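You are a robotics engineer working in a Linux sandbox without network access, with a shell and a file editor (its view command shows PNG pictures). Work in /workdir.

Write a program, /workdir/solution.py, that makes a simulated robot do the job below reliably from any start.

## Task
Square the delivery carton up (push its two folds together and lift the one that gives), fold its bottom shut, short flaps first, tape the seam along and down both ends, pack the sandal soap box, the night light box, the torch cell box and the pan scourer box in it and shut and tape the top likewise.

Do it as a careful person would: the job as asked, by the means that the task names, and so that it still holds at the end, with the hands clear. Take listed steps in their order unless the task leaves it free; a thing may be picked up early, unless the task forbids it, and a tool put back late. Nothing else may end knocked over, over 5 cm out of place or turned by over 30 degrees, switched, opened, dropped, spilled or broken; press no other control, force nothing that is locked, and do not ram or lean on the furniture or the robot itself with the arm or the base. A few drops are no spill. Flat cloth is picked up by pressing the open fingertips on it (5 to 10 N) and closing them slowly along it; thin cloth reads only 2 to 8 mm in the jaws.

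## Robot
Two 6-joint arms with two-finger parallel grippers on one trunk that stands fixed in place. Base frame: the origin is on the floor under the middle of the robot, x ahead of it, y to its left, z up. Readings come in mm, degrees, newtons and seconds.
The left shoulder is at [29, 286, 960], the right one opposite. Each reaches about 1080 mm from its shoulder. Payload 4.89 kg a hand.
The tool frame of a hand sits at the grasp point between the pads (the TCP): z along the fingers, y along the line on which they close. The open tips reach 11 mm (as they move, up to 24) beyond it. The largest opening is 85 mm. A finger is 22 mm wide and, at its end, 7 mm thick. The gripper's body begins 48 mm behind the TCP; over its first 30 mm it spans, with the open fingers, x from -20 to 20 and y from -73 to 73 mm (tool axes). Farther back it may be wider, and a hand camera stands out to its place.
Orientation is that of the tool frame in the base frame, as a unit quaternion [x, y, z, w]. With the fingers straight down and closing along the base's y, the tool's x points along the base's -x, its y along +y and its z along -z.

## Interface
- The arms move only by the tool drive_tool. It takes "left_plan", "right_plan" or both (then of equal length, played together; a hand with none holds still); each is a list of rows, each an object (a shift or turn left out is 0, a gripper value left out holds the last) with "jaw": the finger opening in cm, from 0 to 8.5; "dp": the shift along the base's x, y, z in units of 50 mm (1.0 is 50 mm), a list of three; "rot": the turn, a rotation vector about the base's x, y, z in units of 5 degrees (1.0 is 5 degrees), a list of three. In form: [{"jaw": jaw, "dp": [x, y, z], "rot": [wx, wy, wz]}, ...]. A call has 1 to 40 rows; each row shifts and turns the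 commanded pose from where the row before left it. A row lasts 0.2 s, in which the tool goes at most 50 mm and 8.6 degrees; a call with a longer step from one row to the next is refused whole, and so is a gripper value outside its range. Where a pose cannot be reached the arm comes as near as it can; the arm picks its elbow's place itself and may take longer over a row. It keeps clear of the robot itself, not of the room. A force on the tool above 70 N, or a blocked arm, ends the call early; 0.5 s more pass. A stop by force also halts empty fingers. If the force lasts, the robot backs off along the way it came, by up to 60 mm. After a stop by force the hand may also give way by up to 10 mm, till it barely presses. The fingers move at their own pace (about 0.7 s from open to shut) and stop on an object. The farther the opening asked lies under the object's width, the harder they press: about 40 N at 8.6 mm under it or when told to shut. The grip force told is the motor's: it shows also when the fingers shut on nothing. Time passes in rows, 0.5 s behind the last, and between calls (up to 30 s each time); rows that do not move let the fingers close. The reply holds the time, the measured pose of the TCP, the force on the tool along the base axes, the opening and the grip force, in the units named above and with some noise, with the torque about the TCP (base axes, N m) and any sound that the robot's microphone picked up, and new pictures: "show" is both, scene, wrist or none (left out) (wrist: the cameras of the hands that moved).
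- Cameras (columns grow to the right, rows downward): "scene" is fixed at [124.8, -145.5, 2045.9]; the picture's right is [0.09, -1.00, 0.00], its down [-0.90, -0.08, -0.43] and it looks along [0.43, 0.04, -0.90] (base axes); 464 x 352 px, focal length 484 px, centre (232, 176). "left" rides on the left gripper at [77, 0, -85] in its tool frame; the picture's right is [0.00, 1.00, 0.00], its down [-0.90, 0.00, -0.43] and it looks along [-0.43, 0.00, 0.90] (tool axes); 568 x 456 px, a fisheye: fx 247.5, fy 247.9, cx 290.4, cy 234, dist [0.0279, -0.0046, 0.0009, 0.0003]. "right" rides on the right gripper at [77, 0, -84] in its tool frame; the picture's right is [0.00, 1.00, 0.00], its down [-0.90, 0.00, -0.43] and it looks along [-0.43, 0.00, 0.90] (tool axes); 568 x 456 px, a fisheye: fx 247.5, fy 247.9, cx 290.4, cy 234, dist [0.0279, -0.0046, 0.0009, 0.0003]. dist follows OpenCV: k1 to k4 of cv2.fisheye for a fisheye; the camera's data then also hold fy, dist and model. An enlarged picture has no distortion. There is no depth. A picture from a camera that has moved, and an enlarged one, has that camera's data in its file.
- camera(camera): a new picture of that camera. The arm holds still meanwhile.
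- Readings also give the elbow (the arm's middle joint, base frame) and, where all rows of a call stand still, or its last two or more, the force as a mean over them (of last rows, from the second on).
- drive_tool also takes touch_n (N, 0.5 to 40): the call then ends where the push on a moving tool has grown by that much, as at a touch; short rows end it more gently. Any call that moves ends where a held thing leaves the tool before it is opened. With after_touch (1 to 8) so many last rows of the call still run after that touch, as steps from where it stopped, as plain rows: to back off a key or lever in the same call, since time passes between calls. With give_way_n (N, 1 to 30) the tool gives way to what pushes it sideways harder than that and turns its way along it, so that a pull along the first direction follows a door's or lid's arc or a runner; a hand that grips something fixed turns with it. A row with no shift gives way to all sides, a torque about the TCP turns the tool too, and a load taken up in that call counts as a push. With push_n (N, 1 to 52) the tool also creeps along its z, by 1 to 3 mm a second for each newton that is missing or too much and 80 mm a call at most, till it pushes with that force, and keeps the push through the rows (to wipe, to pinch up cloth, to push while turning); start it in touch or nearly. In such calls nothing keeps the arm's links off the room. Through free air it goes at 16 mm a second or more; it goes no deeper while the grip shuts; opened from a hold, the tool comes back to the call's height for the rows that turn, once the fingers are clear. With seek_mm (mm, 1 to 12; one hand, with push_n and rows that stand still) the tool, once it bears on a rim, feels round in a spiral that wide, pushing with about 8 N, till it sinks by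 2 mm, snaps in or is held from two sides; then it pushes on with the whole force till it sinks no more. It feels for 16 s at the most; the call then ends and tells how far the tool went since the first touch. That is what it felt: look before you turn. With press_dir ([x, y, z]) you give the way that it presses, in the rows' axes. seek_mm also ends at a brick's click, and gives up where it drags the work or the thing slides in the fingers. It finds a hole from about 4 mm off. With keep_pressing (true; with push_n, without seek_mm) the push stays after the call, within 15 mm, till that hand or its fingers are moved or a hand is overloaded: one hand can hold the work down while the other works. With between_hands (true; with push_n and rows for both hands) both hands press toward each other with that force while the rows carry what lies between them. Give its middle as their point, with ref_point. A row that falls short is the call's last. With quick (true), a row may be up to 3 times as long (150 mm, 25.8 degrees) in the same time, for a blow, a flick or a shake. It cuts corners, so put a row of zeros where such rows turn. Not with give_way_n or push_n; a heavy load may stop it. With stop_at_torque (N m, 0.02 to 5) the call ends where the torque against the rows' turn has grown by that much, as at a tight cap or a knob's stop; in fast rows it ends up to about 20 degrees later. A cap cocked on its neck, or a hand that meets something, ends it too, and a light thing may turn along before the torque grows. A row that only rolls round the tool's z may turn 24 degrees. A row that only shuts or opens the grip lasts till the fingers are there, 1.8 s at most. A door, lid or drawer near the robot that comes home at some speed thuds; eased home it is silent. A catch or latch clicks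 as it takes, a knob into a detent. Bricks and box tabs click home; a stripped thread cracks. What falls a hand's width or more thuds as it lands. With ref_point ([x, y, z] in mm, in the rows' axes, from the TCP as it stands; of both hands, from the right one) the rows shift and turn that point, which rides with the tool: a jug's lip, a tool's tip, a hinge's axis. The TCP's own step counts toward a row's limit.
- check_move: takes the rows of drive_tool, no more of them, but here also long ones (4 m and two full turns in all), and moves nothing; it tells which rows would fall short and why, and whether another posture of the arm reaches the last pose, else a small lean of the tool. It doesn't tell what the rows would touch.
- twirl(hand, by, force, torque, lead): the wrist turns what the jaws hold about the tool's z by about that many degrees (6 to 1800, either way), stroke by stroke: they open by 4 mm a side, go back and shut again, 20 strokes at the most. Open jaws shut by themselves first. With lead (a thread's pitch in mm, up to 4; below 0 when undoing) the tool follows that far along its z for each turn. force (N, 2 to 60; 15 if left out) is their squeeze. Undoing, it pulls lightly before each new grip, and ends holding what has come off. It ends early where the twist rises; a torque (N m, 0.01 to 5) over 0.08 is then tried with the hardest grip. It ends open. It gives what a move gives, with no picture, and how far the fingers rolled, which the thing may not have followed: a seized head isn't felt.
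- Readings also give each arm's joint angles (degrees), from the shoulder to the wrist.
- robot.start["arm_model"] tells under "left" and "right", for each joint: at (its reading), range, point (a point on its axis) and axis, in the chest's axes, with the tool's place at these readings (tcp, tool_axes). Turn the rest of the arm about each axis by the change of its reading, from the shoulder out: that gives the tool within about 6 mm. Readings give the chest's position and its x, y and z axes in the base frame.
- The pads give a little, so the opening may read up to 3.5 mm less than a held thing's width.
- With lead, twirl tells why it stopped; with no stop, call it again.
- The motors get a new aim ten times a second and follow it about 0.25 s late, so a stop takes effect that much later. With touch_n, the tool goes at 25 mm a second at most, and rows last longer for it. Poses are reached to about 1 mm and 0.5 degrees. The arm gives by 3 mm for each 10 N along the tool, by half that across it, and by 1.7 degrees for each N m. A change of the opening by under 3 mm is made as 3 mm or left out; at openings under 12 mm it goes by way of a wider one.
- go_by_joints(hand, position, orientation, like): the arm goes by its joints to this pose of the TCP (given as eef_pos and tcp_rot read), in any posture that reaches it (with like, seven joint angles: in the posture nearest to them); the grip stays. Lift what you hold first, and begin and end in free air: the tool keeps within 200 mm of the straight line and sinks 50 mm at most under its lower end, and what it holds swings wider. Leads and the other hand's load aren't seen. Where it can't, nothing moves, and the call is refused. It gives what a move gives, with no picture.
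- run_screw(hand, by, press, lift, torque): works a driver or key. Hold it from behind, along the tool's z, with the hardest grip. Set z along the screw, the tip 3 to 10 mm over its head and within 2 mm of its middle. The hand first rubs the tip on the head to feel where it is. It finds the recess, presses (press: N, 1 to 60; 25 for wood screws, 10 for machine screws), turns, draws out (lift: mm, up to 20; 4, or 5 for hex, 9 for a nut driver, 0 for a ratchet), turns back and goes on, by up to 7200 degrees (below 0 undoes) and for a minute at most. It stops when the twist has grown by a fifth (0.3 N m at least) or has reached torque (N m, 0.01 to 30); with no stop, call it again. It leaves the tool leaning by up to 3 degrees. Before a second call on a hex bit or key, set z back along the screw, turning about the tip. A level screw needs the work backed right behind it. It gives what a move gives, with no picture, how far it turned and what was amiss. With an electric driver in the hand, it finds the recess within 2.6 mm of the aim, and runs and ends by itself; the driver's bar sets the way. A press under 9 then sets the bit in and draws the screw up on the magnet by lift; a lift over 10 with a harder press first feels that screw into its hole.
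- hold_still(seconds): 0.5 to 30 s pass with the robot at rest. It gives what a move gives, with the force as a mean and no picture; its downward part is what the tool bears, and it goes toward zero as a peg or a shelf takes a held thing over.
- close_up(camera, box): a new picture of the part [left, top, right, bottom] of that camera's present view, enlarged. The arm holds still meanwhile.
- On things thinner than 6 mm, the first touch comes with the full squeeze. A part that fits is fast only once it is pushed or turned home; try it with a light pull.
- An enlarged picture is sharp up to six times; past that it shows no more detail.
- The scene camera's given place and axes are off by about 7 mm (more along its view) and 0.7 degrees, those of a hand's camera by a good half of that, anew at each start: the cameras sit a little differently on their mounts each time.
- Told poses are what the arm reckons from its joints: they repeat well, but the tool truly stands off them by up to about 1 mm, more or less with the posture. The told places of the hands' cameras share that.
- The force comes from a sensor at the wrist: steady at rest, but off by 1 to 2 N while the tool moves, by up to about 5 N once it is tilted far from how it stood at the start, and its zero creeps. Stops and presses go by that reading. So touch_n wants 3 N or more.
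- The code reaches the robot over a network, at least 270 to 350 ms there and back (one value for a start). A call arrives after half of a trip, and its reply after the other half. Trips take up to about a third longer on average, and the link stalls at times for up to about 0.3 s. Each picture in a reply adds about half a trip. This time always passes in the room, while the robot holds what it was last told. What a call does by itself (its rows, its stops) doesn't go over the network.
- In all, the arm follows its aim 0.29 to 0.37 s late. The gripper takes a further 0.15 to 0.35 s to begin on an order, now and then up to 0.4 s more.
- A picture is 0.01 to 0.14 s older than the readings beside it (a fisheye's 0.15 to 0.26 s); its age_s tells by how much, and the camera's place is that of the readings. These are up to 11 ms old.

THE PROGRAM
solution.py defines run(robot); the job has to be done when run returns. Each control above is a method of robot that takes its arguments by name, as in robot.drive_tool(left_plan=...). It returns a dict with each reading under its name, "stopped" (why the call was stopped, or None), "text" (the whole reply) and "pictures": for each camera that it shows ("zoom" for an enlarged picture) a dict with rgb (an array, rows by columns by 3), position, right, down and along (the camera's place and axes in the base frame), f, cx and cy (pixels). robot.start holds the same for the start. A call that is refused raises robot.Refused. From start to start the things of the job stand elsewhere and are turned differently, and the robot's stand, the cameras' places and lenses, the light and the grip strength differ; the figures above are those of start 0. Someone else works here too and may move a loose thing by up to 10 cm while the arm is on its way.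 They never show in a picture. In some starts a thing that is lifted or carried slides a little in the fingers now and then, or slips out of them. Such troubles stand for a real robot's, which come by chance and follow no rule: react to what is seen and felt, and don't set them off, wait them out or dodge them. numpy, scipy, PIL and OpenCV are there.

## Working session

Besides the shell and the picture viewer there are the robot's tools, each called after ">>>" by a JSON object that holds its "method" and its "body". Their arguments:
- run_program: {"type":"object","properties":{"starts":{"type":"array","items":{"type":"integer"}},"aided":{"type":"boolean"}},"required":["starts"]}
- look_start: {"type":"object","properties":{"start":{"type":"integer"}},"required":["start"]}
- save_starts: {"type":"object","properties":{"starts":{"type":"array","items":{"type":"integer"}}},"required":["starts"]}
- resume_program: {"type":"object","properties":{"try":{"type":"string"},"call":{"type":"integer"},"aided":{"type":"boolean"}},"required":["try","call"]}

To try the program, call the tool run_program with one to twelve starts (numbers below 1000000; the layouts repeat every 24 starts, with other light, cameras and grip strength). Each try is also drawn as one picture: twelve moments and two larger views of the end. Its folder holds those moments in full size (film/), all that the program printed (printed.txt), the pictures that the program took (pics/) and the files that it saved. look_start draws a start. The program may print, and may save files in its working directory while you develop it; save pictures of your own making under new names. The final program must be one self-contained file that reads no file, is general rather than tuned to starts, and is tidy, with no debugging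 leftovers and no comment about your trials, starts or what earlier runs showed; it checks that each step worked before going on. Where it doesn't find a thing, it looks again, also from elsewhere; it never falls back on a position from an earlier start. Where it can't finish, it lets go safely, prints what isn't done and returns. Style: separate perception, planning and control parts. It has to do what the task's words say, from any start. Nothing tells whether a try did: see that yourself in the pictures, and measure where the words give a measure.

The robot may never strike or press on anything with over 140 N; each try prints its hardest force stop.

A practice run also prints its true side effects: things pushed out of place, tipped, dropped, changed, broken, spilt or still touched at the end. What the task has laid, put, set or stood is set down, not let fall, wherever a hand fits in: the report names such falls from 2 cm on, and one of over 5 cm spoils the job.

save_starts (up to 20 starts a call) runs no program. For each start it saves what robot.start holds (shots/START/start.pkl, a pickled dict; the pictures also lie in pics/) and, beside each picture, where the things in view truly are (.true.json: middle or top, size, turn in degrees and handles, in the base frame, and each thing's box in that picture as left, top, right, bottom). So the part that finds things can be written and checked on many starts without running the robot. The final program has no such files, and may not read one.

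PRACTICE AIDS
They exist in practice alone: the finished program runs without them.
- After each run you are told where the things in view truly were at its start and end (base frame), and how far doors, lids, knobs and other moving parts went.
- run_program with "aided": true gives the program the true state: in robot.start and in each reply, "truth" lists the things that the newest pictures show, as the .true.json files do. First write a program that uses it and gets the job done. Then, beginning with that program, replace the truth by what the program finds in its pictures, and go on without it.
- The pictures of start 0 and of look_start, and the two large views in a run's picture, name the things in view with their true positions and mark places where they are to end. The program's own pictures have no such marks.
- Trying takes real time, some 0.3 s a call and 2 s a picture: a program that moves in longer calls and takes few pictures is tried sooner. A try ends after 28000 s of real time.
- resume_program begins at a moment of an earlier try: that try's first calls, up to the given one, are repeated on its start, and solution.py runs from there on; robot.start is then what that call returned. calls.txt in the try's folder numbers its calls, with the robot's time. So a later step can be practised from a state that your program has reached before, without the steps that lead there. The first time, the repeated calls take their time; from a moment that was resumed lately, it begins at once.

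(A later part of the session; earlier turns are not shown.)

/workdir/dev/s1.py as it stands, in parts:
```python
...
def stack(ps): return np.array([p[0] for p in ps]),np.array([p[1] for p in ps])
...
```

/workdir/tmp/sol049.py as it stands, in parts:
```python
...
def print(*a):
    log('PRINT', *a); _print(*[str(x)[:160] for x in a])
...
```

```bash
cd /workdir; cat src/70_job.py | sed -n 420,790p
```

```text
            arms.move({hand: poses[::-1] for hand, poses in plan.phases["ready"].items()}, 15)
            raise Failed("the short flaps are in the long ones' way")
        arms.move(plan.phases["fold"], 6, touch=25)
        arms.wait(8)
        arms.move(plan.phases["leave"], 20)
        if self.expect_flaps(90, 53).min() < 35:
            raise Failed("the long flaps have sprung back")

    # ---- the tape gun ----
    def close_on_handle(self, hand):
        self.arms.set_jaws(**{hand: 0})
        if not 15 < self.arms.width(hand) < self.scene.gun.handle_width + 4:
            self.arms.set_jaws(**{hand: 50})
            raise Failed("the fingers missed the tape gun's handle")

    def grip_gun(self, options):
        arms, gun = self.arms, self.scene.gun
        plan = self.approach(gun, options)
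        if arms.move(plan.phases["reach"], 12, touch=12):
            raise Failed("the fingers met something by the tape gun")
        self.close_on_handle("right")
        self.take("right", gun, np.linalg.inv(self.scene.pose(gun)) @ arms.aim["right"])
        self.reserved.setdefault("rest", gun.place)
        return plan

    def pick_gun(self):
        plan = self.grip_gun(lambda: GUN_PICKING)
        self.arms.move(plan.phases["lift"], 15, settle=2)
        self.check_gun()

    def see_gun(self):
        """See how the gun sits in the fingers now. Returns its grip, or None."""
        self.check_hold("right")
        grip = gun_in_hand(self.look(["right"]), self.arms.measured("right"), self.held["right"].grip)
        if grip is not None:
            self.take("right", self.scene.gun, grip)
        return grip

    def check_gun(self):
        if self.see_gun() is None:
            raise Failed("the tape gun sits askew in the fingers")
        return self.held["right"].grip

    def put_gun(self):
        """Lay the gun down where it was taken from."""
        arms, gun, place = self.arms, self.scene.gun, self.reserved["rest"]
        frame = planar(place, self.scene.height)
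        self.travel(dict(right=shift(110 * Z) @ frame @ self.held["right"].grip))
        lies_well = self.see_gun() is not None and not gun.roll
        down = frame @ self.held["right"].grip
        arms.move(dict(right=moved(down[None], 110 * Z, 25 * Z)), 20, settle=2)
        arms.move(dict(right=moved(down[None], -4 * Z)), 2.5, touch=4)
        gun.place, gun.views = np.array(place), []
        if lies_well:
            del self.reserved["rest"]
        else:
            self.fallen = gun
        self.release("right", 50)
        arms.nudge(20, right=90 * Z - 25 * heading(place[2]))

    def fetch_gun(self):
        """Bring a gun that has fallen back to where it lay, the right way up."""
        scene, gun = self.scene, self.scene.gun
        rest = self.reserved.setdefault("rest", gun.place)
        if rows_between(np.eye(4), scene.way_to(gun, rest), 30) < 1 and not gun.roll:
            del self.reserved["rest"]
            return
        fit_for_rest = [grip for grip in FETCHING_GRIPS if self.room_at_gun(gun_handling_options([grip]), rest) > 0] or [TAPING_GRIP]

        def options():
            if gun.roll in (0, ON_NOSE):
                return gun_handling_options(fit_for_rest, gun.lying)
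            return gun_fetching_options(gun, shift(-5 * min(self.failures, 1) * X) @ FETCHING_GRIPS)

        for tries in range(5):
            if self.room_at_gun(options(), gun.place) >= 3:
                break
            self.get_at_gun(options(), may_move_carton=tries == 0)
        self.arms.move(self.grip_gun(options).phases["lift"], 8, settle=2)
        if self.arms.width("right") < gun.handle_width - 6:
            raise Slipped("the tape gun has rolled in the fingers")
        grip = np.linalg.inv(gun.lying) @ self.held["right"].grip
        if gun.roll == ON_NOSE:
            gun.lie(0)
            self.take("right", gun, grip)
        elif gun.roll:
            self.spin_gun(shift(GUN_HEIGHT * Z) @ turn(gun.roll * X) @ shift(-GUN_HEIGHT * Z) @ grip, fit_for_rest)
        self.put_gun()
        if self.fallen:
            raise Slipped("the tape gun may not lie as it should")

    def get_at_gun(self, lifting, may_move_carton):
        """Slide the fallen gun to where it can be lifted; failing that, move the carton off it or rake it nearer."""
        carton, gun = self.scene.carton, self.scene.gun
        with contextlib.suppress(NoPlace):
            return self.free_gun(lifting, 15)
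        apart = (carton.place - self.scene.pose(gun)[:3] @ [100, 0, 0, 1]) * (X + Y)
        if may_move_carton and np.linalg.norm(apart) < 280:
            with contextlib.suppress(NoPlace):
                self.carry(0, self.middle, carton.solids(), [[]], aside=380 * unit(apart) - apart)
                self.inspect(carton)
                return self.inspect(gun)
        return self.rake_gun()

    def rake_gun(self):
        arms, scene, gun = self.arms, self.scene, self.scene.gun

        def options():
            frame = scene.pose(gun)
            toward = np.linalg.inv(frame) @ REST["right"][:, 3]
            return [option for option in gun_raking_options(gun, math.degrees(math.atan2(toward[1], toward[0])))
                    if scene.room_on_table(apply(frame, option.swept)).min() > 30]

        if self.space(gun).room_for([options()], scene.pose(gun)) < 0:
            raise NoPlace("the tape gun is out of reach")
        plan = self.approach(gun, options)
        self.fallen, unloaded = gun, arms.force("right")
        if arms.move(plan.phases["lower"], 10, touch=6):
            arms.press_down("right", 10, unloaded)
        arms.nudge(5, touch=15, right=difference(plan.phases["lower"]["right"][-1], plan.phases["rake"]["right"][-1])[0])
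        arms.move(plan.phases["leave"], 15)
        self.seek_fallen()

    def spin_gun(self, grip, new_grips):
        """`grip` is how the gun would be held if it were not rolled."""
        arms, gun = self.arms, self.scene.gun
        plan, margin = self.space(gun).best(gun_spinning_options(grip, gun.roll, new_grips), np.eye(4), arms.aim)
        if margin < -6:
            raise Failed("there is no room to turn the tape gun over")
        self.travel({hand: poses[0] for hand, poses in plan.phases["hover"].items()}, plan.jaws)
        frame = arms.aim["right"] @ np.linalg.inv(grip)
        self.hand_over(plan.phases["reach"], "right", frame)
        arms.move(plan.phases["stand back"], 15)
        arms.move(plan.phases["spin"], 20, settle=2)
        gun.lie(0)
        self.hand_over(plan.phases["take"], "left", frame)
        arms.move(plan.phases["leave"], 15)

    def hand_over(self, reach, giver, frame):
        """The other hand takes the gun, whose frame is `frame`."""
        taker, = reach
        self.arms.move(reach, 5, settle=2)
        self.close_on_handle(taker)
        self.release(giver, 50)
        self.take(taker, self.scene.gun, np.linalg.inv(frame) @ self.arms.aim[taker])

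    def slide_gun(self, place):
        gun = self.scene.gun
        plan = self.grip_gun(lambda: gun_sliding_options(gun, self.scene.way_to(gun, place)))
        if self.arms.move(plan.phases["slide"], 5, touch=15):
            raise Failed("the tape gun does not slide")
        gun.place, gun.views = np.array(place), []
        self.release("right", 50)
        self.arms.move(plan.phases["leave"], 20)

    def free_gun(self, lifting, gap):
        """Slide the gun to where there is room for one of the `lifting` options and it lies `gap` clear of everything."""
        gun = self.scene.gun
        places = places_near(gun.place, 240, 20, gun.place[2] + np.arange(-45, 46, 15))
        sliding = functools.partial(gun_sliding_options, gun)
        self.slide_gun(self.find_place(gun, places, gun.solids(), [[lifting]], gap, sliding))

    def park_gun(self, gap):
        self.free_gun(GUN_PICKING, gap)
        former = self.reserved.pop("rest")
        if self.gun_home is None:
            self.gun_home = former

    def room_at_gun(self, options, place):
        return self.space(self.scene.gun).room_for([options], planar(place, self.scene.height))

    def ready_gun(self):
        self.fetch_gun()
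        if self.room_at_gun(GUN_PICKING, self.scene.gun.place) < 3:
            with contextlib.suppress(NoPlace):
                self.park_gun(35)

    def return_gun(self):
        self.fetch_gun()
        if self.gun_home is not None:
            self.slide_gun(self.gun_home)
            self.reserved.clear()
            self.gun_home = None

    # ---- taping ----
    def tape_seam(self):
        if not self.strip_laid:
            self.ready_gun()
            self.bring(taping_steps(self.rim))
            unloaded_at_end = self.read_force_at_last_lean() - GUN_WEIGHT * Z
            self.pick_gun()
            self.strip_laid = self.lay_tape(unloaded_at_end) or self.failures > 0
            self.put_gun()
        if not self.strip_laid:
            raise Failed("the tape may not stick all along")
        bare = self.untaped_stretches()
        self.strip_laid = False
        if bare:
            raise Failed("the tape is missing on " + " and ".join(bare))

    def untaped_stretches(self):
        carton = self.scene.carton
        ends = apply(self.scene.pose(carton), grid((-HALF_LENGTH, HALF_LENGTH), [0], [self.rim]))
        azimuths = carton.place[2] + np.array([0, -20, 20, -40, 40])
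        views = self.view_from(290, left=(ends[0], azimuths + 180), right=(ends[1], azimuths))
        if self.scene.follow(carton, views) is None:
            self.inspect(carton)
        return untaped(views, self.scene.pose(carton), self.rim)

    def read_force_at_last_lean(self):
        """The force sensor's zero depends on how the hand is tilted."""
        over = gun_poses(roller_track(self.rim)["over"], TAPING_GRIP)[0]
        self.travel(dict(right=shift(60 * Z) @ self.scene.pose(self.scene.carton) @ over))
        self.arms.wait(0.6)
        return self.arms.force("right")

    def hold_down(self, plan, force, unloaded):
        """Press the left fingers on the carton, unless they still do."""
        if (self.arms.force("left") - unloaded)[2] < force / 2:
            self.arms.move(plan.phases["hold"], 10, settle=2)
            self.arms.press_down("left", force, unloaded)

    def lay_tape(self, unloaded_at_end):
        """Returns whether the roller kept pressing, and the tape stayed whole, all the way."""
        arms, carton, track = self.arms, self.scene.carton, roller_track(self.rim)
        grip = self.held["right"].grip
        self.approach(carton, lambda: tape_start_options(self.rim, grip))
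        grip = self.check_gun()
        plan = self.choose(carton, tape_start_options(self.rim, grip))
        frame = self.scene.pose(carton)
        self.hold_down(plan, 22, arms.force("left"))
        arms.move(plan.phases["ready"], 15, settle=4)
        roller = Roller(arms, frame, grip, (arms.force("right"), unloaded_at_end))
        arms.sounds = ""
        roller.roll(track["press"])
        forces = [roller.roll(track[leg]) for leg in ("up", "onto", "near third")]
        arms.move(plan.phases["let go"], 15)
        self.assume_flaps(90, 90)
        self.travel({}, keep=["right"])
        forces += [roller.roll(track[leg]) for leg in ("middle third", "far third")]

        plan = self.choose(carton, tape_end_options(self.rim, grip), -15)
        self.travel(dict(left=plan.phases["hover"]["left"][0]), plan.jaws, keep=["right"])
        roller.steady = functools.partial(self.hold_down, plan, 25, arms.force("left"))
        roller.steady()
        roller.roll(track["over"], 4)
        forces.append(roller.roll(track["half down"], 4))
        whole, arms.sounds = "snap" not in arms.sounds, ""
        forces.append(roller.roll(track["down"], 4))
        for tip in CUT_TIPS:
            if "snap" not in arms.sounds:
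                roller.roll(track["cut", tip], correct=False)
        arms.nudge(6, right=-25 * frame[:3, 0])
        arms.move(plan.phases["away"], 15)
        arms.move(plan.phases["let go"], 15)
        return whole and min(forces) > 4

    # ---- packing ----
    def picking_hands(self, box):
        margins = {hand: self.space(box).best(picking_options(box.goods, hand), self.scene.pose(box))[1] for hand in HANDS}
        return [hand for hand in HANDS if margins[hand] > min(5, max(margins.values()) - 3)]

    def packing_steps(self, boxes):
        placing = [placing_options(box.goods, self.picking_hands(box)) for box in boxes if box.place is not None]
        return placing + [pushing_options(box.goods) for box in boxes if box.material is TORCH_CELLS]

    def pack(self, box):
        self.bring(self.packing_steps([box]), self.packing_steps(self.scene.boxes))
        if box.place is not None:
            self.place_box(box, self.pick_box(box))
        if box.material is TORCH_CELLS:
            self.push_box(box)
        self.inspect(self.scene.carton)

    def pick_box(self, box):
        """Returns the hand that took it."""
        arms, goods = self.arms, box.goods
        hand, = self.choose(self.scene.carton, placing_options(goods, self.picking_hands(box))).jaws
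        plan = self.approach(box, lambda: picking_options(goods, hand))
        if arms.move(plan.phases["reach"], 10, touch=8):
            raise Failed(f"the fingers met something by the {box.name}")
        arms.set_jaws(**{hand: goods.size[1] - 5})
        if not arms.grips(hand):
            arms.set_jaws(**plan.jaws)
            raise Failed(f"the fingers missed the {box.name}")
        self.take(hand, box, box_grip(goods))
        arms.move(plan.phases["lift"], 15)
        return hand

    def place_box(self, box, hand):
        arms = self.arms
        plan = self.approach(self.scene.carton, lambda: placing_options(box.goods, [hand]))
        self.check_hold(hand)
        if arms.move(plan.phases["enter"], 12, touch=6):
            raise Failed(f"the {box.name} does not go in")
        arms.move(plan.phases["lower"], 3, touch=4)
        if arms.aim[hand][2, 3] - plan.phases["lower"][hand][-1, 2, 3] > 17 and not self.failures:
            raise Failed(f"the {box.name} does not go all the way down")
        box.place = None
        self.release(hand, plan.jaws[hand])
        arms.move(plan.phases["leave"], 20)

    def push_box(self, box):
        plan = self.approach(self.scene.carton, lambda: pushing_options(box.goods))
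        if not self.arms.move(plan.phases["enter"], 12, touch=6):
            self.arms.move(plan.phases["push"], 4, touch=8)
            self.arms.move(plan.phases["leave"], 20)
        elif self.failures < TRIES - 1:
            raise Failed(f"the {box.name} is not where it was put")
        else:
            self.arms.move(plan.phases["hover"], 20)

    # ---- when a step goes wrong ----
    def put_back(self):
        """Return what the hands hold to where it was taken from."""
        for hand, hold in list(self.held.items()):
            if hold.thing is self.scene.gun and hand == "right":
                self.put_gun()
            else:
                self.travel({hand: shift(120 * Z) @ self.scene.pose(hold.thing) @ hold.grip})
                self.set_down(hand)

    def set_down(self, hand):
        """Lower what a hand holds until it rests on something, and let go."""
        arms = self.arms
        arms.nudge(5, touch=5, **{hand: Z * (self.scene.height - arms.aim[hand][2, 3])})
        self.release(hand, min(arms.width(hand) + 18, 85))
        arms.nudge(20, **{hand: 100 * Z})

    def attempt(self, name, step):
        """Do a step, beginning anew with empty hands where it goes wrong. Returns whether it is done."""
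        self.failures = 0
        for tries in range(2 * TRIES):
            try:
                if tries:
                    self.note_fall()
                    self.back_off()
                    self.put_back()
                if self.fallen:
                    self.seek_fallen()
                step()
                return True
            except self.troubles as trouble:
                print(f"Could not {name}: {trouble}")
                self.failures += not isinstance(trouble, Slipped)
            if self.failures == TRIES:
                break
        return False

    def give_up(self, begun):
        """Leave all things set down and the hands clear, as far as that can be done."""
        tidying = [self.put_back, lambda: [self.set_down(hand) for hand in list(self.held)], self.return_gun, lambda: self.travel({})]
        for step in [self.note_fall, self.back_off] + (tidying if begun else []):
            with contextlib.suppress(*self.troubles):
                step()


def run(robot):
    job = Job(robot)
    steps = job.steps()
    for done, (name, step) in enumerate(steps):
        if not job.attempt(name, step):
            job.give_up(begun=done > 0)
            print("Not done:", "; ".join(name for name, _ in steps[done:]))
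            return
    print("The carton is packed and taped.")
```

```bash
cd /workdir; for i in $(seq 1 56); do if pgrep -f dev/dry.py >/dev/null; then sleep 10; else break; fi; done; cat tmp/dry.txt; ps aux | grep dry.py | head -3
```

```text
agent    17691  0.0  0.0   3660  2408 ?        S    22:58   0:00 xargs -P2 -I{} python3 dev/dry.py {} -q
```

```bash
cd /workdir; for i in $(seq 1 56); do if pgrep -f "xargs -P2" >/dev/null; then sleep 5; else break; fi; done; cat tmp/dry.txt
```

```text
0 ok t849 calls235 pics76 cpu38 squa[713,-224,-41] stan[563,-124,-40] lay [538,-149,-50] set [588,-99,-40] {}
1 ok t872 calls236 pics76 cpu26 squa[514,-164,-90] stan[514,-189,-40] lay [539,-214,-70] set [539,-239,-50] {}
2 ok t857 calls233 pics76 cpu27 squa[492,-1,-80] stan[517,-101,-40] lay [467,-101,-60] set [517,-76,-30] {}
3 ok t960 calls274 pics90 cpu58 GUN[40,-80,30] squa[380,-195,-80] stan[380,-195,-80] tape~[405,-120,-20] lay [430,-145,-70] set [430,-145,-60] tape~[380,-120,-20] {'room': (-2, 'tape the ')} tape the :roll=-1
4 ok t879 calls235 pics76 cpu38 squa[743,-186,-57] stan[618,-161,-50] lay [618,-211,-70] set [693,-186,-40] {}
5 ok t865 calls241 pics80 cpu39 squa[626,-128,-30] stan[601,-253,-50] lay [601,-178,-90] set [626,-178,-40] {}
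6 ok t845 calls233 pics76 cpu25 squa[559,-249,-79] stan[559,-249,-50] lay [559,-199,-70] set [559,-199,-50] {}
7 ok t861 calls234 pics76 cpu27 squa[471,-170,-69] stan[471,-220,-40] lay [446,-170,-70] set [496,-170,-40] {}
8 ok t862 calls237 pics76 cpu24 squa[614,-123,-72] stan[564,-123,-40] lay [589,-173,-70] set [589,-173,-50] {}
9 ok t868 calls236 pics76 cpu41 squa[767,-183,-53] stan[617,-183,-50] lay [667,-183,-80] set [692,-183,-40] {}
10 ok t945 calls264 pics86 cpu69 GUN[20,-80,30] squa[354,-194,-80] stan~[379,-194,-60] stan[454,-294,-50] lay [404,-219,-70] set [454,-219,-40] {}
11 ok t962 calls265 pics88 cpu99 squa[843,-145,-70] stan[718,-145,-80] tape~[718,-170,-40] lay ~[693,-170,-70] lay [668,-195,-80] set [718,-170,-40] {}
12 ok t991 calls279 pics92 cpu112 squa[795,-154,-90] stan[745,-154,-90] tape~[720,-104,-40] lay ~[695,-104,-80] lay [670,-129,-90] set [720,-104,-40] pack~[720,-104,-60] tape~[745,-154,-40] {}
13 ok t984 calls285 pics96 cpu101 squa[329,-214,-80] stan~[429,-264,-80] stan[429,-264,-80] tape~[454,-239,-40] lay ~[404,-239,-70] lay [429,-264,-90] set [429,-239,-90] tape~[479,-289,-50] {}
14 ok t866 calls235 pics76 cpu26 squa[625,-211,-65] stan[600,-236,-50] lay [575,-261,-60] set [600,-261,-50] {}
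15 ok t889 calls245 pics78 cpu34 GUN[40,-80,15] squa[427,-229,-93] stan[402,-129,-20] lay [427,-179,-80] set [502,-229,-50] {}
16 ok t1036 calls296 pics98 cpu196 squa[797,-258,-60] GUN[40,-40,-30] stan[747,-208,-80] tape~[747,-233,-40] lay ~[747,-233,-80] lay [747,-258,-70] set ~[722,-283,-70] set [747,-233,-60] tape~[747,-258,-40] {} tape the :squeeze=5
17 ok t941 calls259 pics82 cpu56 GUN[20,-20,30] squa[410,-221,-97] stan~[435,-221,-90] stan[485,-371,-60] lay [435,-246,-80] set [510,-271,-50] {}
18 ok t869 calls236 pics76 cpu41 squa[720,-167,-54] stan[620,-167,-50] lay [620,-167,-70] set [695,-167,-40] {}
19 ok t970 calls268 pics88 cpu178 squa[786,-171,-64] stan[736,-221,-80] tape~[711,-221,-30] lay ~[736,-246,-80] lay [711,-246,-70] set [736,-221,-60] tape~[736,-221,-30] {}
20 ok t903 calls248 pics78 cpu42 GUN[0,0,15] squa[453,-257,-101] stan[478,-407,-60] lay [453,-257,-80] set [503,-257,-50] {'room': (2, 'tape the ')}
21 ok t927 calls256 pics82 cpu39 GUN[0,-40,15] squa[606,-220,-100] stan[581,-270,-50] lay [581,-245,-70] set [656,-195,-50] {}
22 ok t990 calls285 pics96 cpu122 squa[811,-180,-70] stan[711,-180,-80] tape~[736,-130,-40] lay ~[686,-105,-80] lay [686,-155,-80] set [736,-105,-40] pack~[736,-105,-60] tape~[736,-130,-40] {}
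23 ok t867 calls234 pics76 cpu43 squa[580,-166,-112] stan[480,-391,-60] lay [455,-291,-90] set [530,-291,-50] {}
```

```bash
cd /workdir; cat src/00_head.py src/60_control.py; awk 'length>135 {print FILENAME": "FNR": "length}' src/*.py
```

```text
"""Square up a flat carton, shut and tape its bottom, pack four boxes, shut and tape its top.

Parts: geometry, the robot's model, the things' shapes, perception, planning, control, the job.
Lengths are in mm, angles in degrees, forces in N. A pose is a 4 x 4 matrix in the base frame.
"""
import contextlib
import functools
import heapq
import itertools
import math
import re
from collections import Counter, namedtuple

import cv2
import numpy as np
from scipy.spatial import ConvexHull
from scipy.spatial.transform import Rotation

# ======================================================================================
# Control: the arms' moves
# ======================================================================================
def rows_between(a, b, step):
    """How many rows of at most `step` mm, and a turn to match, lead from one pose to another."""
    move, rotvec = difference(a, b)
    return max(np.linalg.norm(move) / step, np.linalg.norm(rotvec) / np.clip(step / 4, 3, 8.2))


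class Arms:
    """Drives both tools along lists of poses and keeps the latest readings."""

    def __init__(self, robot):
        self.robot, self.reply = robot, robot.start
        self.aim = {hand: self.measured(hand) for hand in HANDS}
        self.jaw = {hand: 85.0 for hand in HANDS}
        self.carrying = set()
        self.sounds = ""

    def measured(self, hand):
        pose = shift(self.reply[f"{hand}_eef_pos"])
        pose[:3, :3] = Rotation.from_quat(self.reply[f"{hand}_tcp_rot"]).as_matrix()
        return pose

    def force(self, hand):
        return np.array(self.reply[f"{hand}_ft_force"], float)

    def width(self, hand):
        return self.reply[f"{hand}_width"]

    def grips(self, hand):
        return self.reply[f"{hand}_finger_force"] > 5 and self.width(hand) > 12

    def picture(self, camera):
        return self.robot.camera(camera=camera)["pictures"][camera]

    def wait(self, seconds):
        self.reply = self.robot.hold_still(seconds=seconds)

    def set_jaws(self, **jaws):
        self.jaw.update(jaws)
        self.move({hand: self.aim[hand][None] for hand in jaws}, settle=2)

    def nudge(self, step=10, touch=None, **shifts):
        return self.move({hand: moved(self.aim[hand][None], by) for hand, by in shifts.items()}, step, touch, settle=2)

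    def move(self, paths, step=25, touch=None, settle=0):
        """Take the hands through their poses, in step with each other. Returns whether a touch ended it."""
        rows, goal_of_row = {hand: [] for hand in paths}, []
        for k in range(max(map(len, paths.values()))):
            goals = {hand: path[min(k, len(path) - 1)] for hand, path in paths.items()}
            count = max(1, math.ceil(max(rows_between(self.aim[hand], goals[hand], step) for hand in paths)))
            for hand, goal in goals.items():
                move, rotvec = difference(self.aim[hand], goal)
                rows[hand] += [self._row(hand, move / count, rotvec / count)] * count
            self.aim.update(goals)
            goal_of_row += [k] * count
        for hand in paths:
            rows[hand] += [self._row(hand, 0 * Z, 0 * Z)] * settle
        goal_of_row += goal_of_row[-1:] * settle
        for first in range(0, len(goal_of_row), 40):
            stop = self._drive({hand: plan[first:first + 40] for hand, plan in rows.items()}, touch)
            if stop and "held thing left" in stop:
                row, hand = re.search(r"row (\d+) \((\w+) hand", stop).groups()
                if hand in self.carrying:
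                    raise Slipped(f"what the {hand} hand held has slipped out")
                k = goal_of_row[min(first + int(row), len(goal_of_row)) - 1]
                return self.move({hand: path[min(k, len(path) - 1):] for hand, path in paths.items()}, step, touch, settle)
            if stop and touch and "changed by" in stop:
                return True
            if stop:
                raise Failed(stop)
        for hand in paths:
            if rows_between(self.aim[hand], self.measured(hand), 30) > 1:
                self.forget_aims()
                raise Failed(f"the {hand} hand did not get where it was sent")
        return False

    def glide(self, paths, step):
        """Follow a dense way through free air in as few rows as its speed allows."""
        kept, last = [], 0
        for k in range(1, len(paths["left"])):
            if k - 1 > last and max(rows_between(path[last], path[k], step) for path in paths.values()) > 1:
                last = k - 1
                kept.append(last)
        self.move({hand: path[kept + [-1]] for hand, path in paths.items()}, step, settle=2)

    def forget_aims(self, hands=HANDS):
        """Go on from where the tools are, as the robot does after a stop."""
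        self.aim.update({hand: self.measured(hand) for hand in hands})

    def press_down(self, hand, force, unloaded):
        """Lower a hand until it presses with about `force`; `unloaded` is the reading in free air. Returns how far it went."""
        top = self.aim[hand][2, 3]
        for _ in range(8):
            missing = force - (self.force(hand) - unloaded)[2]
            if missing < 3:
                return top - self.aim[hand][2, 3]
            self.nudge(3, **{hand: -Z * min(missing / 3, 5)})
        raise Failed(f"the {hand} hand finds nothing firm to press on")

    def _row(self, hand, move, rotvec):
        return {"jaw": float(self.jaw[hand]) / 10, "dp": (move / 50).tolist(), "rot": (rotvec / 5).tolist()}

    def _drive(self, rows, touch):
        options = {"touch_n": touch} if touch else {}
        self.reply = self.robot.drive_tool(**{f"{hand}_plan": plan for hand, plan in rows.items()}, **options)
        self.sounds += " ".join(re.findall(r"heard:.*", self.reply["text"]))
        stop = self.reply["stopped"] or " ".join(re.findall(r".*out of reach.*", self.reply["text"]))
        if stop:
            self.forget_aims()
        return stop


class Roller:
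    """Rolls the gun along legs of its track, pressed on with a steady force.

    The arm is a spring, much softer across the gun than along it, so the roller is sent that much too deep.
    What the force readings show to be amiss is kept as an offset for the legs that follow.
    """
    GIVE_ALONG, GIVE_ACROSS, SAG = 0.45, 1.5, 5.0

    def __init__(self, arms, frame, grip, unloaded):
        """`unloaded` holds the force readings in free air at the first and at the last lean."""
        self.arms, self.frame, self.grip, self.unloaded = arms, frame, grip, unloaded
        self.offset, self.opening = np.zeros(3), arms.width("right")
        self.steady = lambda: None  # sees to it, after each move, that the carton cannot slide

    def _drive(self, leg, step):
        """Returns the force at the leg's end, and by how much the arm gives there for each newton."""
        along = leaning(leg.leans - 10, X)
        across = np.cross(-Y, along)
        give = sum(softness * axis * dot(axis, leg.normals)[:, None]
                   for softness, axis in ((self.GIVE_ALONG, along), (self.GIVE_ACROSS, across)))
        sag = self.SAG * across * (sind(leg.leans) - sind(START_LEAN))
        poses = gun_poses(leg._replace(points=leg.points + self.offset - leg.forces * give + sag), self.grip)
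        self.arms.move(dict(right=self.frame @ poses), step, settle=3)
        self.steady()
        share = (leg.leans[-1, 0] - START_LEAN) / (END_LEAN - START_LEAN)
        load = (self.arms.force("right") - (1 - share) * self.unloaded[0] - share * self.unloaded[1]) @ self.frame[:3, :3]
        normal = leg.normals[-1]
        lodged = max(abs(load @ np.cross(Y, normal)) - 5, 0)  # a roller that drags behind a step must be eased too
        return load @ normal + 2 * lodged, give[-1] @ normal

    def roll(self, leg, step=6, correct=True):
        """Roll one leg and, at its end, set the force right. Returns the force with which it arrived."""
        felt, give = self._drive(leg, step)
        on_arrival = felt
        for _ in range(6 * correct):
            excess = felt - leg.forces[-1, 0]
            prised = self.arms.width("right") > self.opening + 0.8  # pressed harder, the gun would turn in the fingers
            if abs(excess) < 0.15 * leg.forces[-1, 0] or (prised and -3 < excess < 0):
                break
            self.offset += leg.normals[-1] * np.clip(0.8 * excess * give, -5, 5)
            if np.linalg.norm(self.offset) > 22 or self.arms.width("right") > 27:
                raise Failed("the roller does not meet the carton where it should")
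            felt, give = self._drive(Leg(*(part[-1:] for part in leg)), 3)
        return on_arrival


src/30_shapes.py: 101: 139
src/45_scene.py: 128: 143
src/50_manoeuvres.py: 32: 136
src/50_manoeuvres.py: 94: 149
src/50_manoeuvres.py: 245: 139
src/50_manoeuvres.py: 292: 136
src/50_manoeuvres.py: 300: 136
src/50_manoeuvres.py: 355: 138
src/50_manoeuvres.py: 429: 136
src/55_planner.py: 44: 141
src/55_planner.py: 74: 144
src/70_job.py: 381: 140
```

```bash
cd /workdir; awk 'length>130 {print FILENAME":"FNR":"length":"$0}' src/*.py
```

```text
src/30_shapes.py:101:139:GUN_BALLS = np.array([(-40, 0, 29, 20), (0, 0, 29, 20), (60, 0, 29, 20), (130, 26, 29, 59), (185, -12, 27, 36), (228, -32, 27, 31)], float)
src/45_scene.py:128:143:        return self._adopt(thing, self._search(thing, views, thing.form, densest(chart, thing.size), 40 + thing.size / 2, yaws, calibrate), [])
src/50_manoeuvres.py:32:136:FEELING_SPOTS = np.array([(x, y, 0) for x in (-170, 0, 150, 320) for y in (-185, -80, 0, 80, 185) if abs(x - 75) > 100 or abs(y) > 125])
src/50_manoeuvres.py:37:132:    return [Manoeuvre({"hover": {hand: fingertip(spot + 110 * Z, -Z, x, 60)}, "ready": {hand: fingertip(spot + 25 * Z, -Z, x, 60)}},
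src/50_manoeuvres.py:51:134:        phases = {"hover": frames[0] @ at(120), "press": frames[0] @ at(22, 9), "drag": frames @ at(9), "leave": frames[-1] @ at(120)}
src/50_manoeuvres.py:94:149:    phases["leave"] = dict(right=np.vstack([right([128, 120, 112, 104, 95, 85], [3, 2, 1, 1, 1, 0]), moved(right(85, 0), [15, 0, 30], [30, 0, 70])]))
src/50_manoeuvres.py:177:133:                       "leave": both(lambda s: np.vstack([push(s, np.linspace(145, 60, 9)), moved(push(s, 60), [25 * s, 0, 110])]))},
src/50_manoeuvres.py:212:133:                       "leave": both(lambda s: np.vstack([push(s, flap, [-30, -15, 0]), moved(push(s, flap, 0), [45 * s, 0, 95])]))},
src/50_manoeuvres.py:245:139:    return [Manoeuvre({"hover": dict(right=frame @ moved([grip], [-25, 0, 85])), "reach": dict(right=frame @ moved([grip], 40 * Z, 0 * Z)),
src/50_manoeuvres.py:292:136:    """Where the handle is out of reach, the fingers go down behind the tape roll, or else on it, and draw it about toward `azimuth`."""
src/50_manoeuvres.py:300:136:        phases = {"hover": lowering[:1], "lower": lowering, "rake": drawn, "leave": moved(drawn, 15 * Z - 30 * way, 100 * Z - 30 * way)}
src/50_manoeuvres.py:318:134:        "onto": [(end, 5, 0, 14, 7.5), (end, 5, 45, 14, 8), (flap_end, 0, 35, 14, 8), (flap_end, 0, 90, 14, 5.5), (90, 0, 90, 14, 9)],
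src/50_manoeuvres.py:355:138:                                  "roll": dict(right=np.vstack([gun_poses(track[leg], grip) for leg in ("press", "onto", "near third")])),
src/50_manoeuvres.py:429:136:                       "leave": at(hand, 0, [end - 12, end - 20], [low + 10, above])}, {hand: 40}) for lean in (4, 0) for hand in HANDS]
src/55_planner.py:44:141:        solids = [apply(scene.pose(thing), solid) for thing in scene.things() if thing not in (handled, *absent) for solid in thing.solids()]
src/55_planner.py:74:144:        margins += [self.handled.true_gaps(apply(np.linalg.inv(frames)[:, None], body.centres[..., ARM, :]), outer_radii(body)[ARM]).min((1, 2))
src/55_planner.py:118:133:        outline_points = np.vstack([np.vstack(solids)] + [(solid + np.roll(solid, k, 0)) / 2 for solid in solids for k in (1, 2, 4)])
src/70_job.py:32:131:        return Space(self.scene, handled, [apply(planar(place, self.scene.height), solid) for place in kept for solid in GUN_BULK])
src/70_job.py:171:133:            enough, passable = (max(least, 3 - self.failures), -2 * self.failures) if steps is wishes[-1] else (max(least, SCANT), 5)
src/70_job.py:381:140:        self.turn_carton(-1, ON_BOTTOM, standing_shape(RIM_ON_BOTTOM, 0, 0, -25, -25), [taping_steps(RIM_ON_BOTTOM) + packing, packing, []])
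src/70_job.py:387:131:        self.scene.carton.become([("card", functools.partial(standing_shape, self.rim))], [short, short, long, long], [4, 4, 8, 8])
src/70_job.py:487:133:        fit_for_rest = [grip for grip in FETCHING_GRIPS if self.room_at_gun(gun_handling_options([grip]), rest) > 0] or [TAPING_GRIP]
src/70_job.py:771:134:        tidying = [self.put_back, lambda: [self.set_down(hand) for hand in list(self.held)], self.return_gun, lambda: self.travel({})]
```

```bash
cd /workdir; cp -r src tmp/src_068pre; cat > dev/wrap.py <<'E'
import glob,ast,io,tokenize
LIM=128
for f in sorted(glob.glob('/workdir/src/*.py')):
    src=open(f).read(); ref=ast.dump(ast.parse(src)); skip=set()
    while True:
        lines=src.split('\n')
        long=[i for i,l in enumerate(lines) if len(l)>LIM and l not in skip]
        if not long: break
        i=long[0]; stack=[]; cands=[]
        toks=list(tokenize.generate_tokens(io.StringIO(src).readline))
        for a,b in zip(toks,toks[1:]):
            if a.type==tokenize.OP and a.string in '([{': stack.append(a.end[1])
            if a.type==tokenize.OP and a.string in ')]}': stack.pop()
            if a.end[0]==i+1 and b.start[0]==i+1 and stack and b.type not in (tokenize.NL,tokenize.COMMENT) and a.end[1]<=LIM and stack[-1]+len(lines[i])-b.start[1]<=LIM and b.start[1]>stack[-1]+6:
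                if b.string=='for': cands.append((len(stack),0,b.start[1],a.end[1],b.start[1],stack[-1]))
                elif a.string==',': cands.append((len(stack),1,-b.start[1],a.end[1],b.start[1],stack[-1]))
                elif b.string=='+': cands.append((len(stack),2,-b.start[1],a.end[1],b.start[1],stack[-1]))
        if not cands: skip.add(lines[i]); print('SKIP',lines[i]); continue
        *_,e,s,col=min(cands)
        lines[i:i+1]=[lines[i][:e],' '*col+lines[i][s:]]; print('\n'.join(lines[i:i+3]));print()
        src='\n'.join(lines)
    assert ast.dump(ast.parse(src))==ref
    open(f,'w').write(src)
E
python3 dev/wrap.py
```

```text
GUN_POSTURES = {roll: shift(height * Z) @ turn(-pitch * Y) @ turn(roll * X) @ shift(-GUN_HEIGHT * Z)
                for roll, height, pitch in (
    (0, GUN_HEIGHT, 0), (90, 19, 8.5), (180, 22.5, 3), (270, 33, 20.3), (ON_NOSE, 167, -48.7))}

GUN_BALLS = np.array([(-40, 0, 29, 20), (0, 0, 29, 20), (60, 0, 29, 20), (130, 26, 29, 59), (185, -12, 27, 36),
                      (228, -32, 27, 31)], float)
GUN_BULK = [cuboid((-58, 80), (-12, 12), (0, 46)), cuboid((76, 184), (-30, 79), (0, 58)), cuboid((180, 247), (-48, 20), (0, 55))]

GUN_BULK = [cuboid((-58, 80), (-12, 12), (0, 46)), cuboid((76, 184), (-30, 79), (0, 58)),
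            cuboid((180, 247), (-48, 20), (0, 55))]


            results.append((score,
                            search(views, marks, self.height, place[:2], step, place[2] + np.arange(-9, 10, 3), step / 3)))
        results.sort(key=lambda entry: -entry[1][1])

            chart *= ramp(np.linalg.norm(MAP[..., :2] - self.tray.place[:2], axis=-1), 350,
                          140) * (self.room_on_table(MAP) > 15)
        yaws = np.arange(0, thing.period, 12) + (0 if thing.place is None else thing.place[2] - thing.period / 2)

        return self._adopt(thing, self._search(thing, views, thing.form, densest(chart, thing.size), 40 + thing.size / 2, yaws,
                                               calibrate), [])


FEELING_SPOTS = np.array([(x, y, 0)
                          for x in (-170, 0, 150, 320) for y in (-185, -80, 0, 80, 185) if abs(x - 75) > 100 or abs(y) > 125])


    return [Manoeuvre({"hover": {hand: fingertip(spot + 110 * Z, -Z, x, 60)},
                       "ready": {hand: fingertip(spot + 25 * Z, -Z, x, 60)}},
                      {hand: 60}) for spot in spots for hand, side in SIDES.items() for x in (side * X, -Y)]

        phases = {"hover": frames[0] @ at(120), "press": frames[0] @ at(22, 9), "drag": frames @ at(9),
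                  "leave": frames[-1] @ at(120)}
        return Manoeuvre({name: {hand: poses} for name, poses in phases.items()}, {hand: 60}, swept=swept)

    phases = {"hover": dict(left=moved(stop, [-apart, 0, above]),
                            right=moved(push, [2 * apart, 0, above - push[0, 2, 3] + 20])),
              "ready": dict(left=moved(stop, [-apart, 0, 25], [-apart, 0, 0]), right=moved(push, outward + 25 * Z, outward))}

    phases["leave"] = dict(right=np.vstack([right([128, 120, 112, 104, 95, 85], [3, 2, 1, 1, 1, 0]),
                                            moved(right(85, 0), [15, 0, 30], [30, 0, 70])]))
    across = np.linspace(-126, 126, 7)

                       "leave": both(lambda s: np.vstack([push(s, np.linspace(145, 60, 9)),
                                                          moved(push(s, 60), [25 * s, 0, 110])]))},
                      dict(left=0, right=0))]

                       "leave": both(lambda s: np.vstack([push(s, flap, [-30, -15, 0]),
                                                          moved(push(s, flap, 0), [45 * s, 0, 95])]))},
                      dict(left=0, right=0), slack=45) for flap in (1, -1)]

BLADE_LEAN, CUT_TIPS = 42.0, (0, 4, 8, 12,
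                              16)  # the blade meets the far wall at this lean; the gun is tipped on by these angles
Leg = namedtuple("Leg", "points normals leans forces")

    return [Manoeuvre({"hover": dict(right=frame @ moved([grip], [-25, 0, 85])),
                       "reach": dict(right=frame @ moved([grip], 40 * Z, 0 * Z)),
                       "lift": dict(right=moved([frame @ grip], 110 * Z))}, dict(right=50)) for grip in grips]

SKIP     """A gun on its nose is taken from its hub's side, any other from above; the higher its nose, the farther behind its plate."""
        options.append(Manoeuvre({name: {hand: frame @ poses for hand, poses in phase.items()}
                                  for name, phase in phases.items()},
                                 dict(left=50, right=50), swept=apply(frame, grid((80, 160, 250), (-90, 0, 90), (-60, 30, 120)))))

                                 dict(left=50, right=50),
                                 swept=apply(frame, grid((80, 160, 250), (-90, 0, 90), (-60, 30, 120)))))
    return options

SKIP     """The gun is slid over the table to `target`. Where room is short it is taken steeply, from ahead or by its handle's end."""
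SKIP     """Where the handle is out of reach, the fingers go down behind the tape roll, or else on it, and draw it about toward `azimuth`."""
        phases = {"hover": lowering[:1], "lower": lowering, "rake": drawn,
                  "leave": moved(drawn, 15 * Z - 30 * way, 100 * Z - 30 * way)}
        if keeps_off(gun, lowering, hand_balls(jaw) if behind else PALM):

        "onto": [(end, 5, 0, 14, 7.5), (end, 5, 45, 14, 8), (flap_end, 0, 35, 14, 8), (flap_end, 0, 90, 14, 5.5),
                 (90, 0, 90, 14, 9)],
        "near third": [(35, 0, 90, 5, 11)],

                                  "roll": dict(right=np.vstack([gun_poses(track[leg], grip)
                                                                for leg in ("press", "onto", "near third")])),
                                  "let go": dict(left=moved(straddle(0), [0, 0, 25], [-50, 0, 110]))},

    return [Manoeuvre({"hover": at(hand, lean, start, above), "enter": at(hand, lean, start, low),
                       "push": at(hand, 0, end, low),
                       "leave": at(hand, 0, [end - 12, end - 20], [low + 10, above])}, {hand: 40}) for lean in (4, 0) for hand in HANDS]

                       "leave": at(hand, 0, [end - 12, end - 20], [low + 10, above])}, {hand: 40})
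            for lean in (4, 0) for hand in HANDS]


        solids = [apply(scene.pose(thing), solid)
                  for thing in scene.things() if thing not in (handled, *absent) for solid in thing.solids()]
        self.scene, self.idle = scene, {hand: arm_body(hand, REST[hand], 85) for hand in HANDS}

        margins += [self.handled.true_gaps(apply(np.linalg.inv(frames)[:, None], body.centres[..., ARM, :]),
                                           outer_radii(body)[ARM]).min((1, 2))
                    for body in bodies]

        merits = [min(margin, AMPLE)
                  + min(margin, SCANT) - option.cost - 0.03 * effort(option) - k * min(0.15, 5 / len(options))
                  for k, (margin, option) in enumerate(zip(margins, options))]

        outline_points = np.vstack([np.vstack(solids)]
                                   + [(solid + np.roll(solid, k, 0)) / 2 for solid in solids for k in (1, 2, 4)])
        frames = planar(places, self.scene.height)

        return Space(self.scene, handled,
                     [apply(planar(place, self.scene.height), solid) for place in kept for solid in GUN_BULK])


            enough, passable = (max(least, 3 - self.failures),
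                                -2 * self.failures) if steps is wishes[-1] else (max(least, SCANT), 5)
            for place, margin in itertools.islice(space.ranked_places(places, solids, steps, gap), 60):

        self.turn_carton(-1, ON_BOTTOM, standing_shape(RIM_ON_BOTTOM, 0, 0, -25, -25),
                         [taping_steps(RIM_ON_BOTTOM) + packing, packing, []])
        self.bend = 0

        self.scene.carton.become([("card", functools.partial(standing_shape, self.rim))], [short, short, long, long],
                                 [4, 4, 8, 8])


        fit_for_rest = [grip for grip in FETCHING_GRIPS if self.room_at_gun(gun_handling_options([grip]),
                                                                            rest) > 0] or [TAPING_GRIP]


        tidying = [self.put_back, lambda: [self.set_down(hand) for hand in list(self.held)], self.return_gun,
                   lambda: self.travel({})]
        for step in [self.note_fall, self.back_off] + (tidying if begun else []):
```

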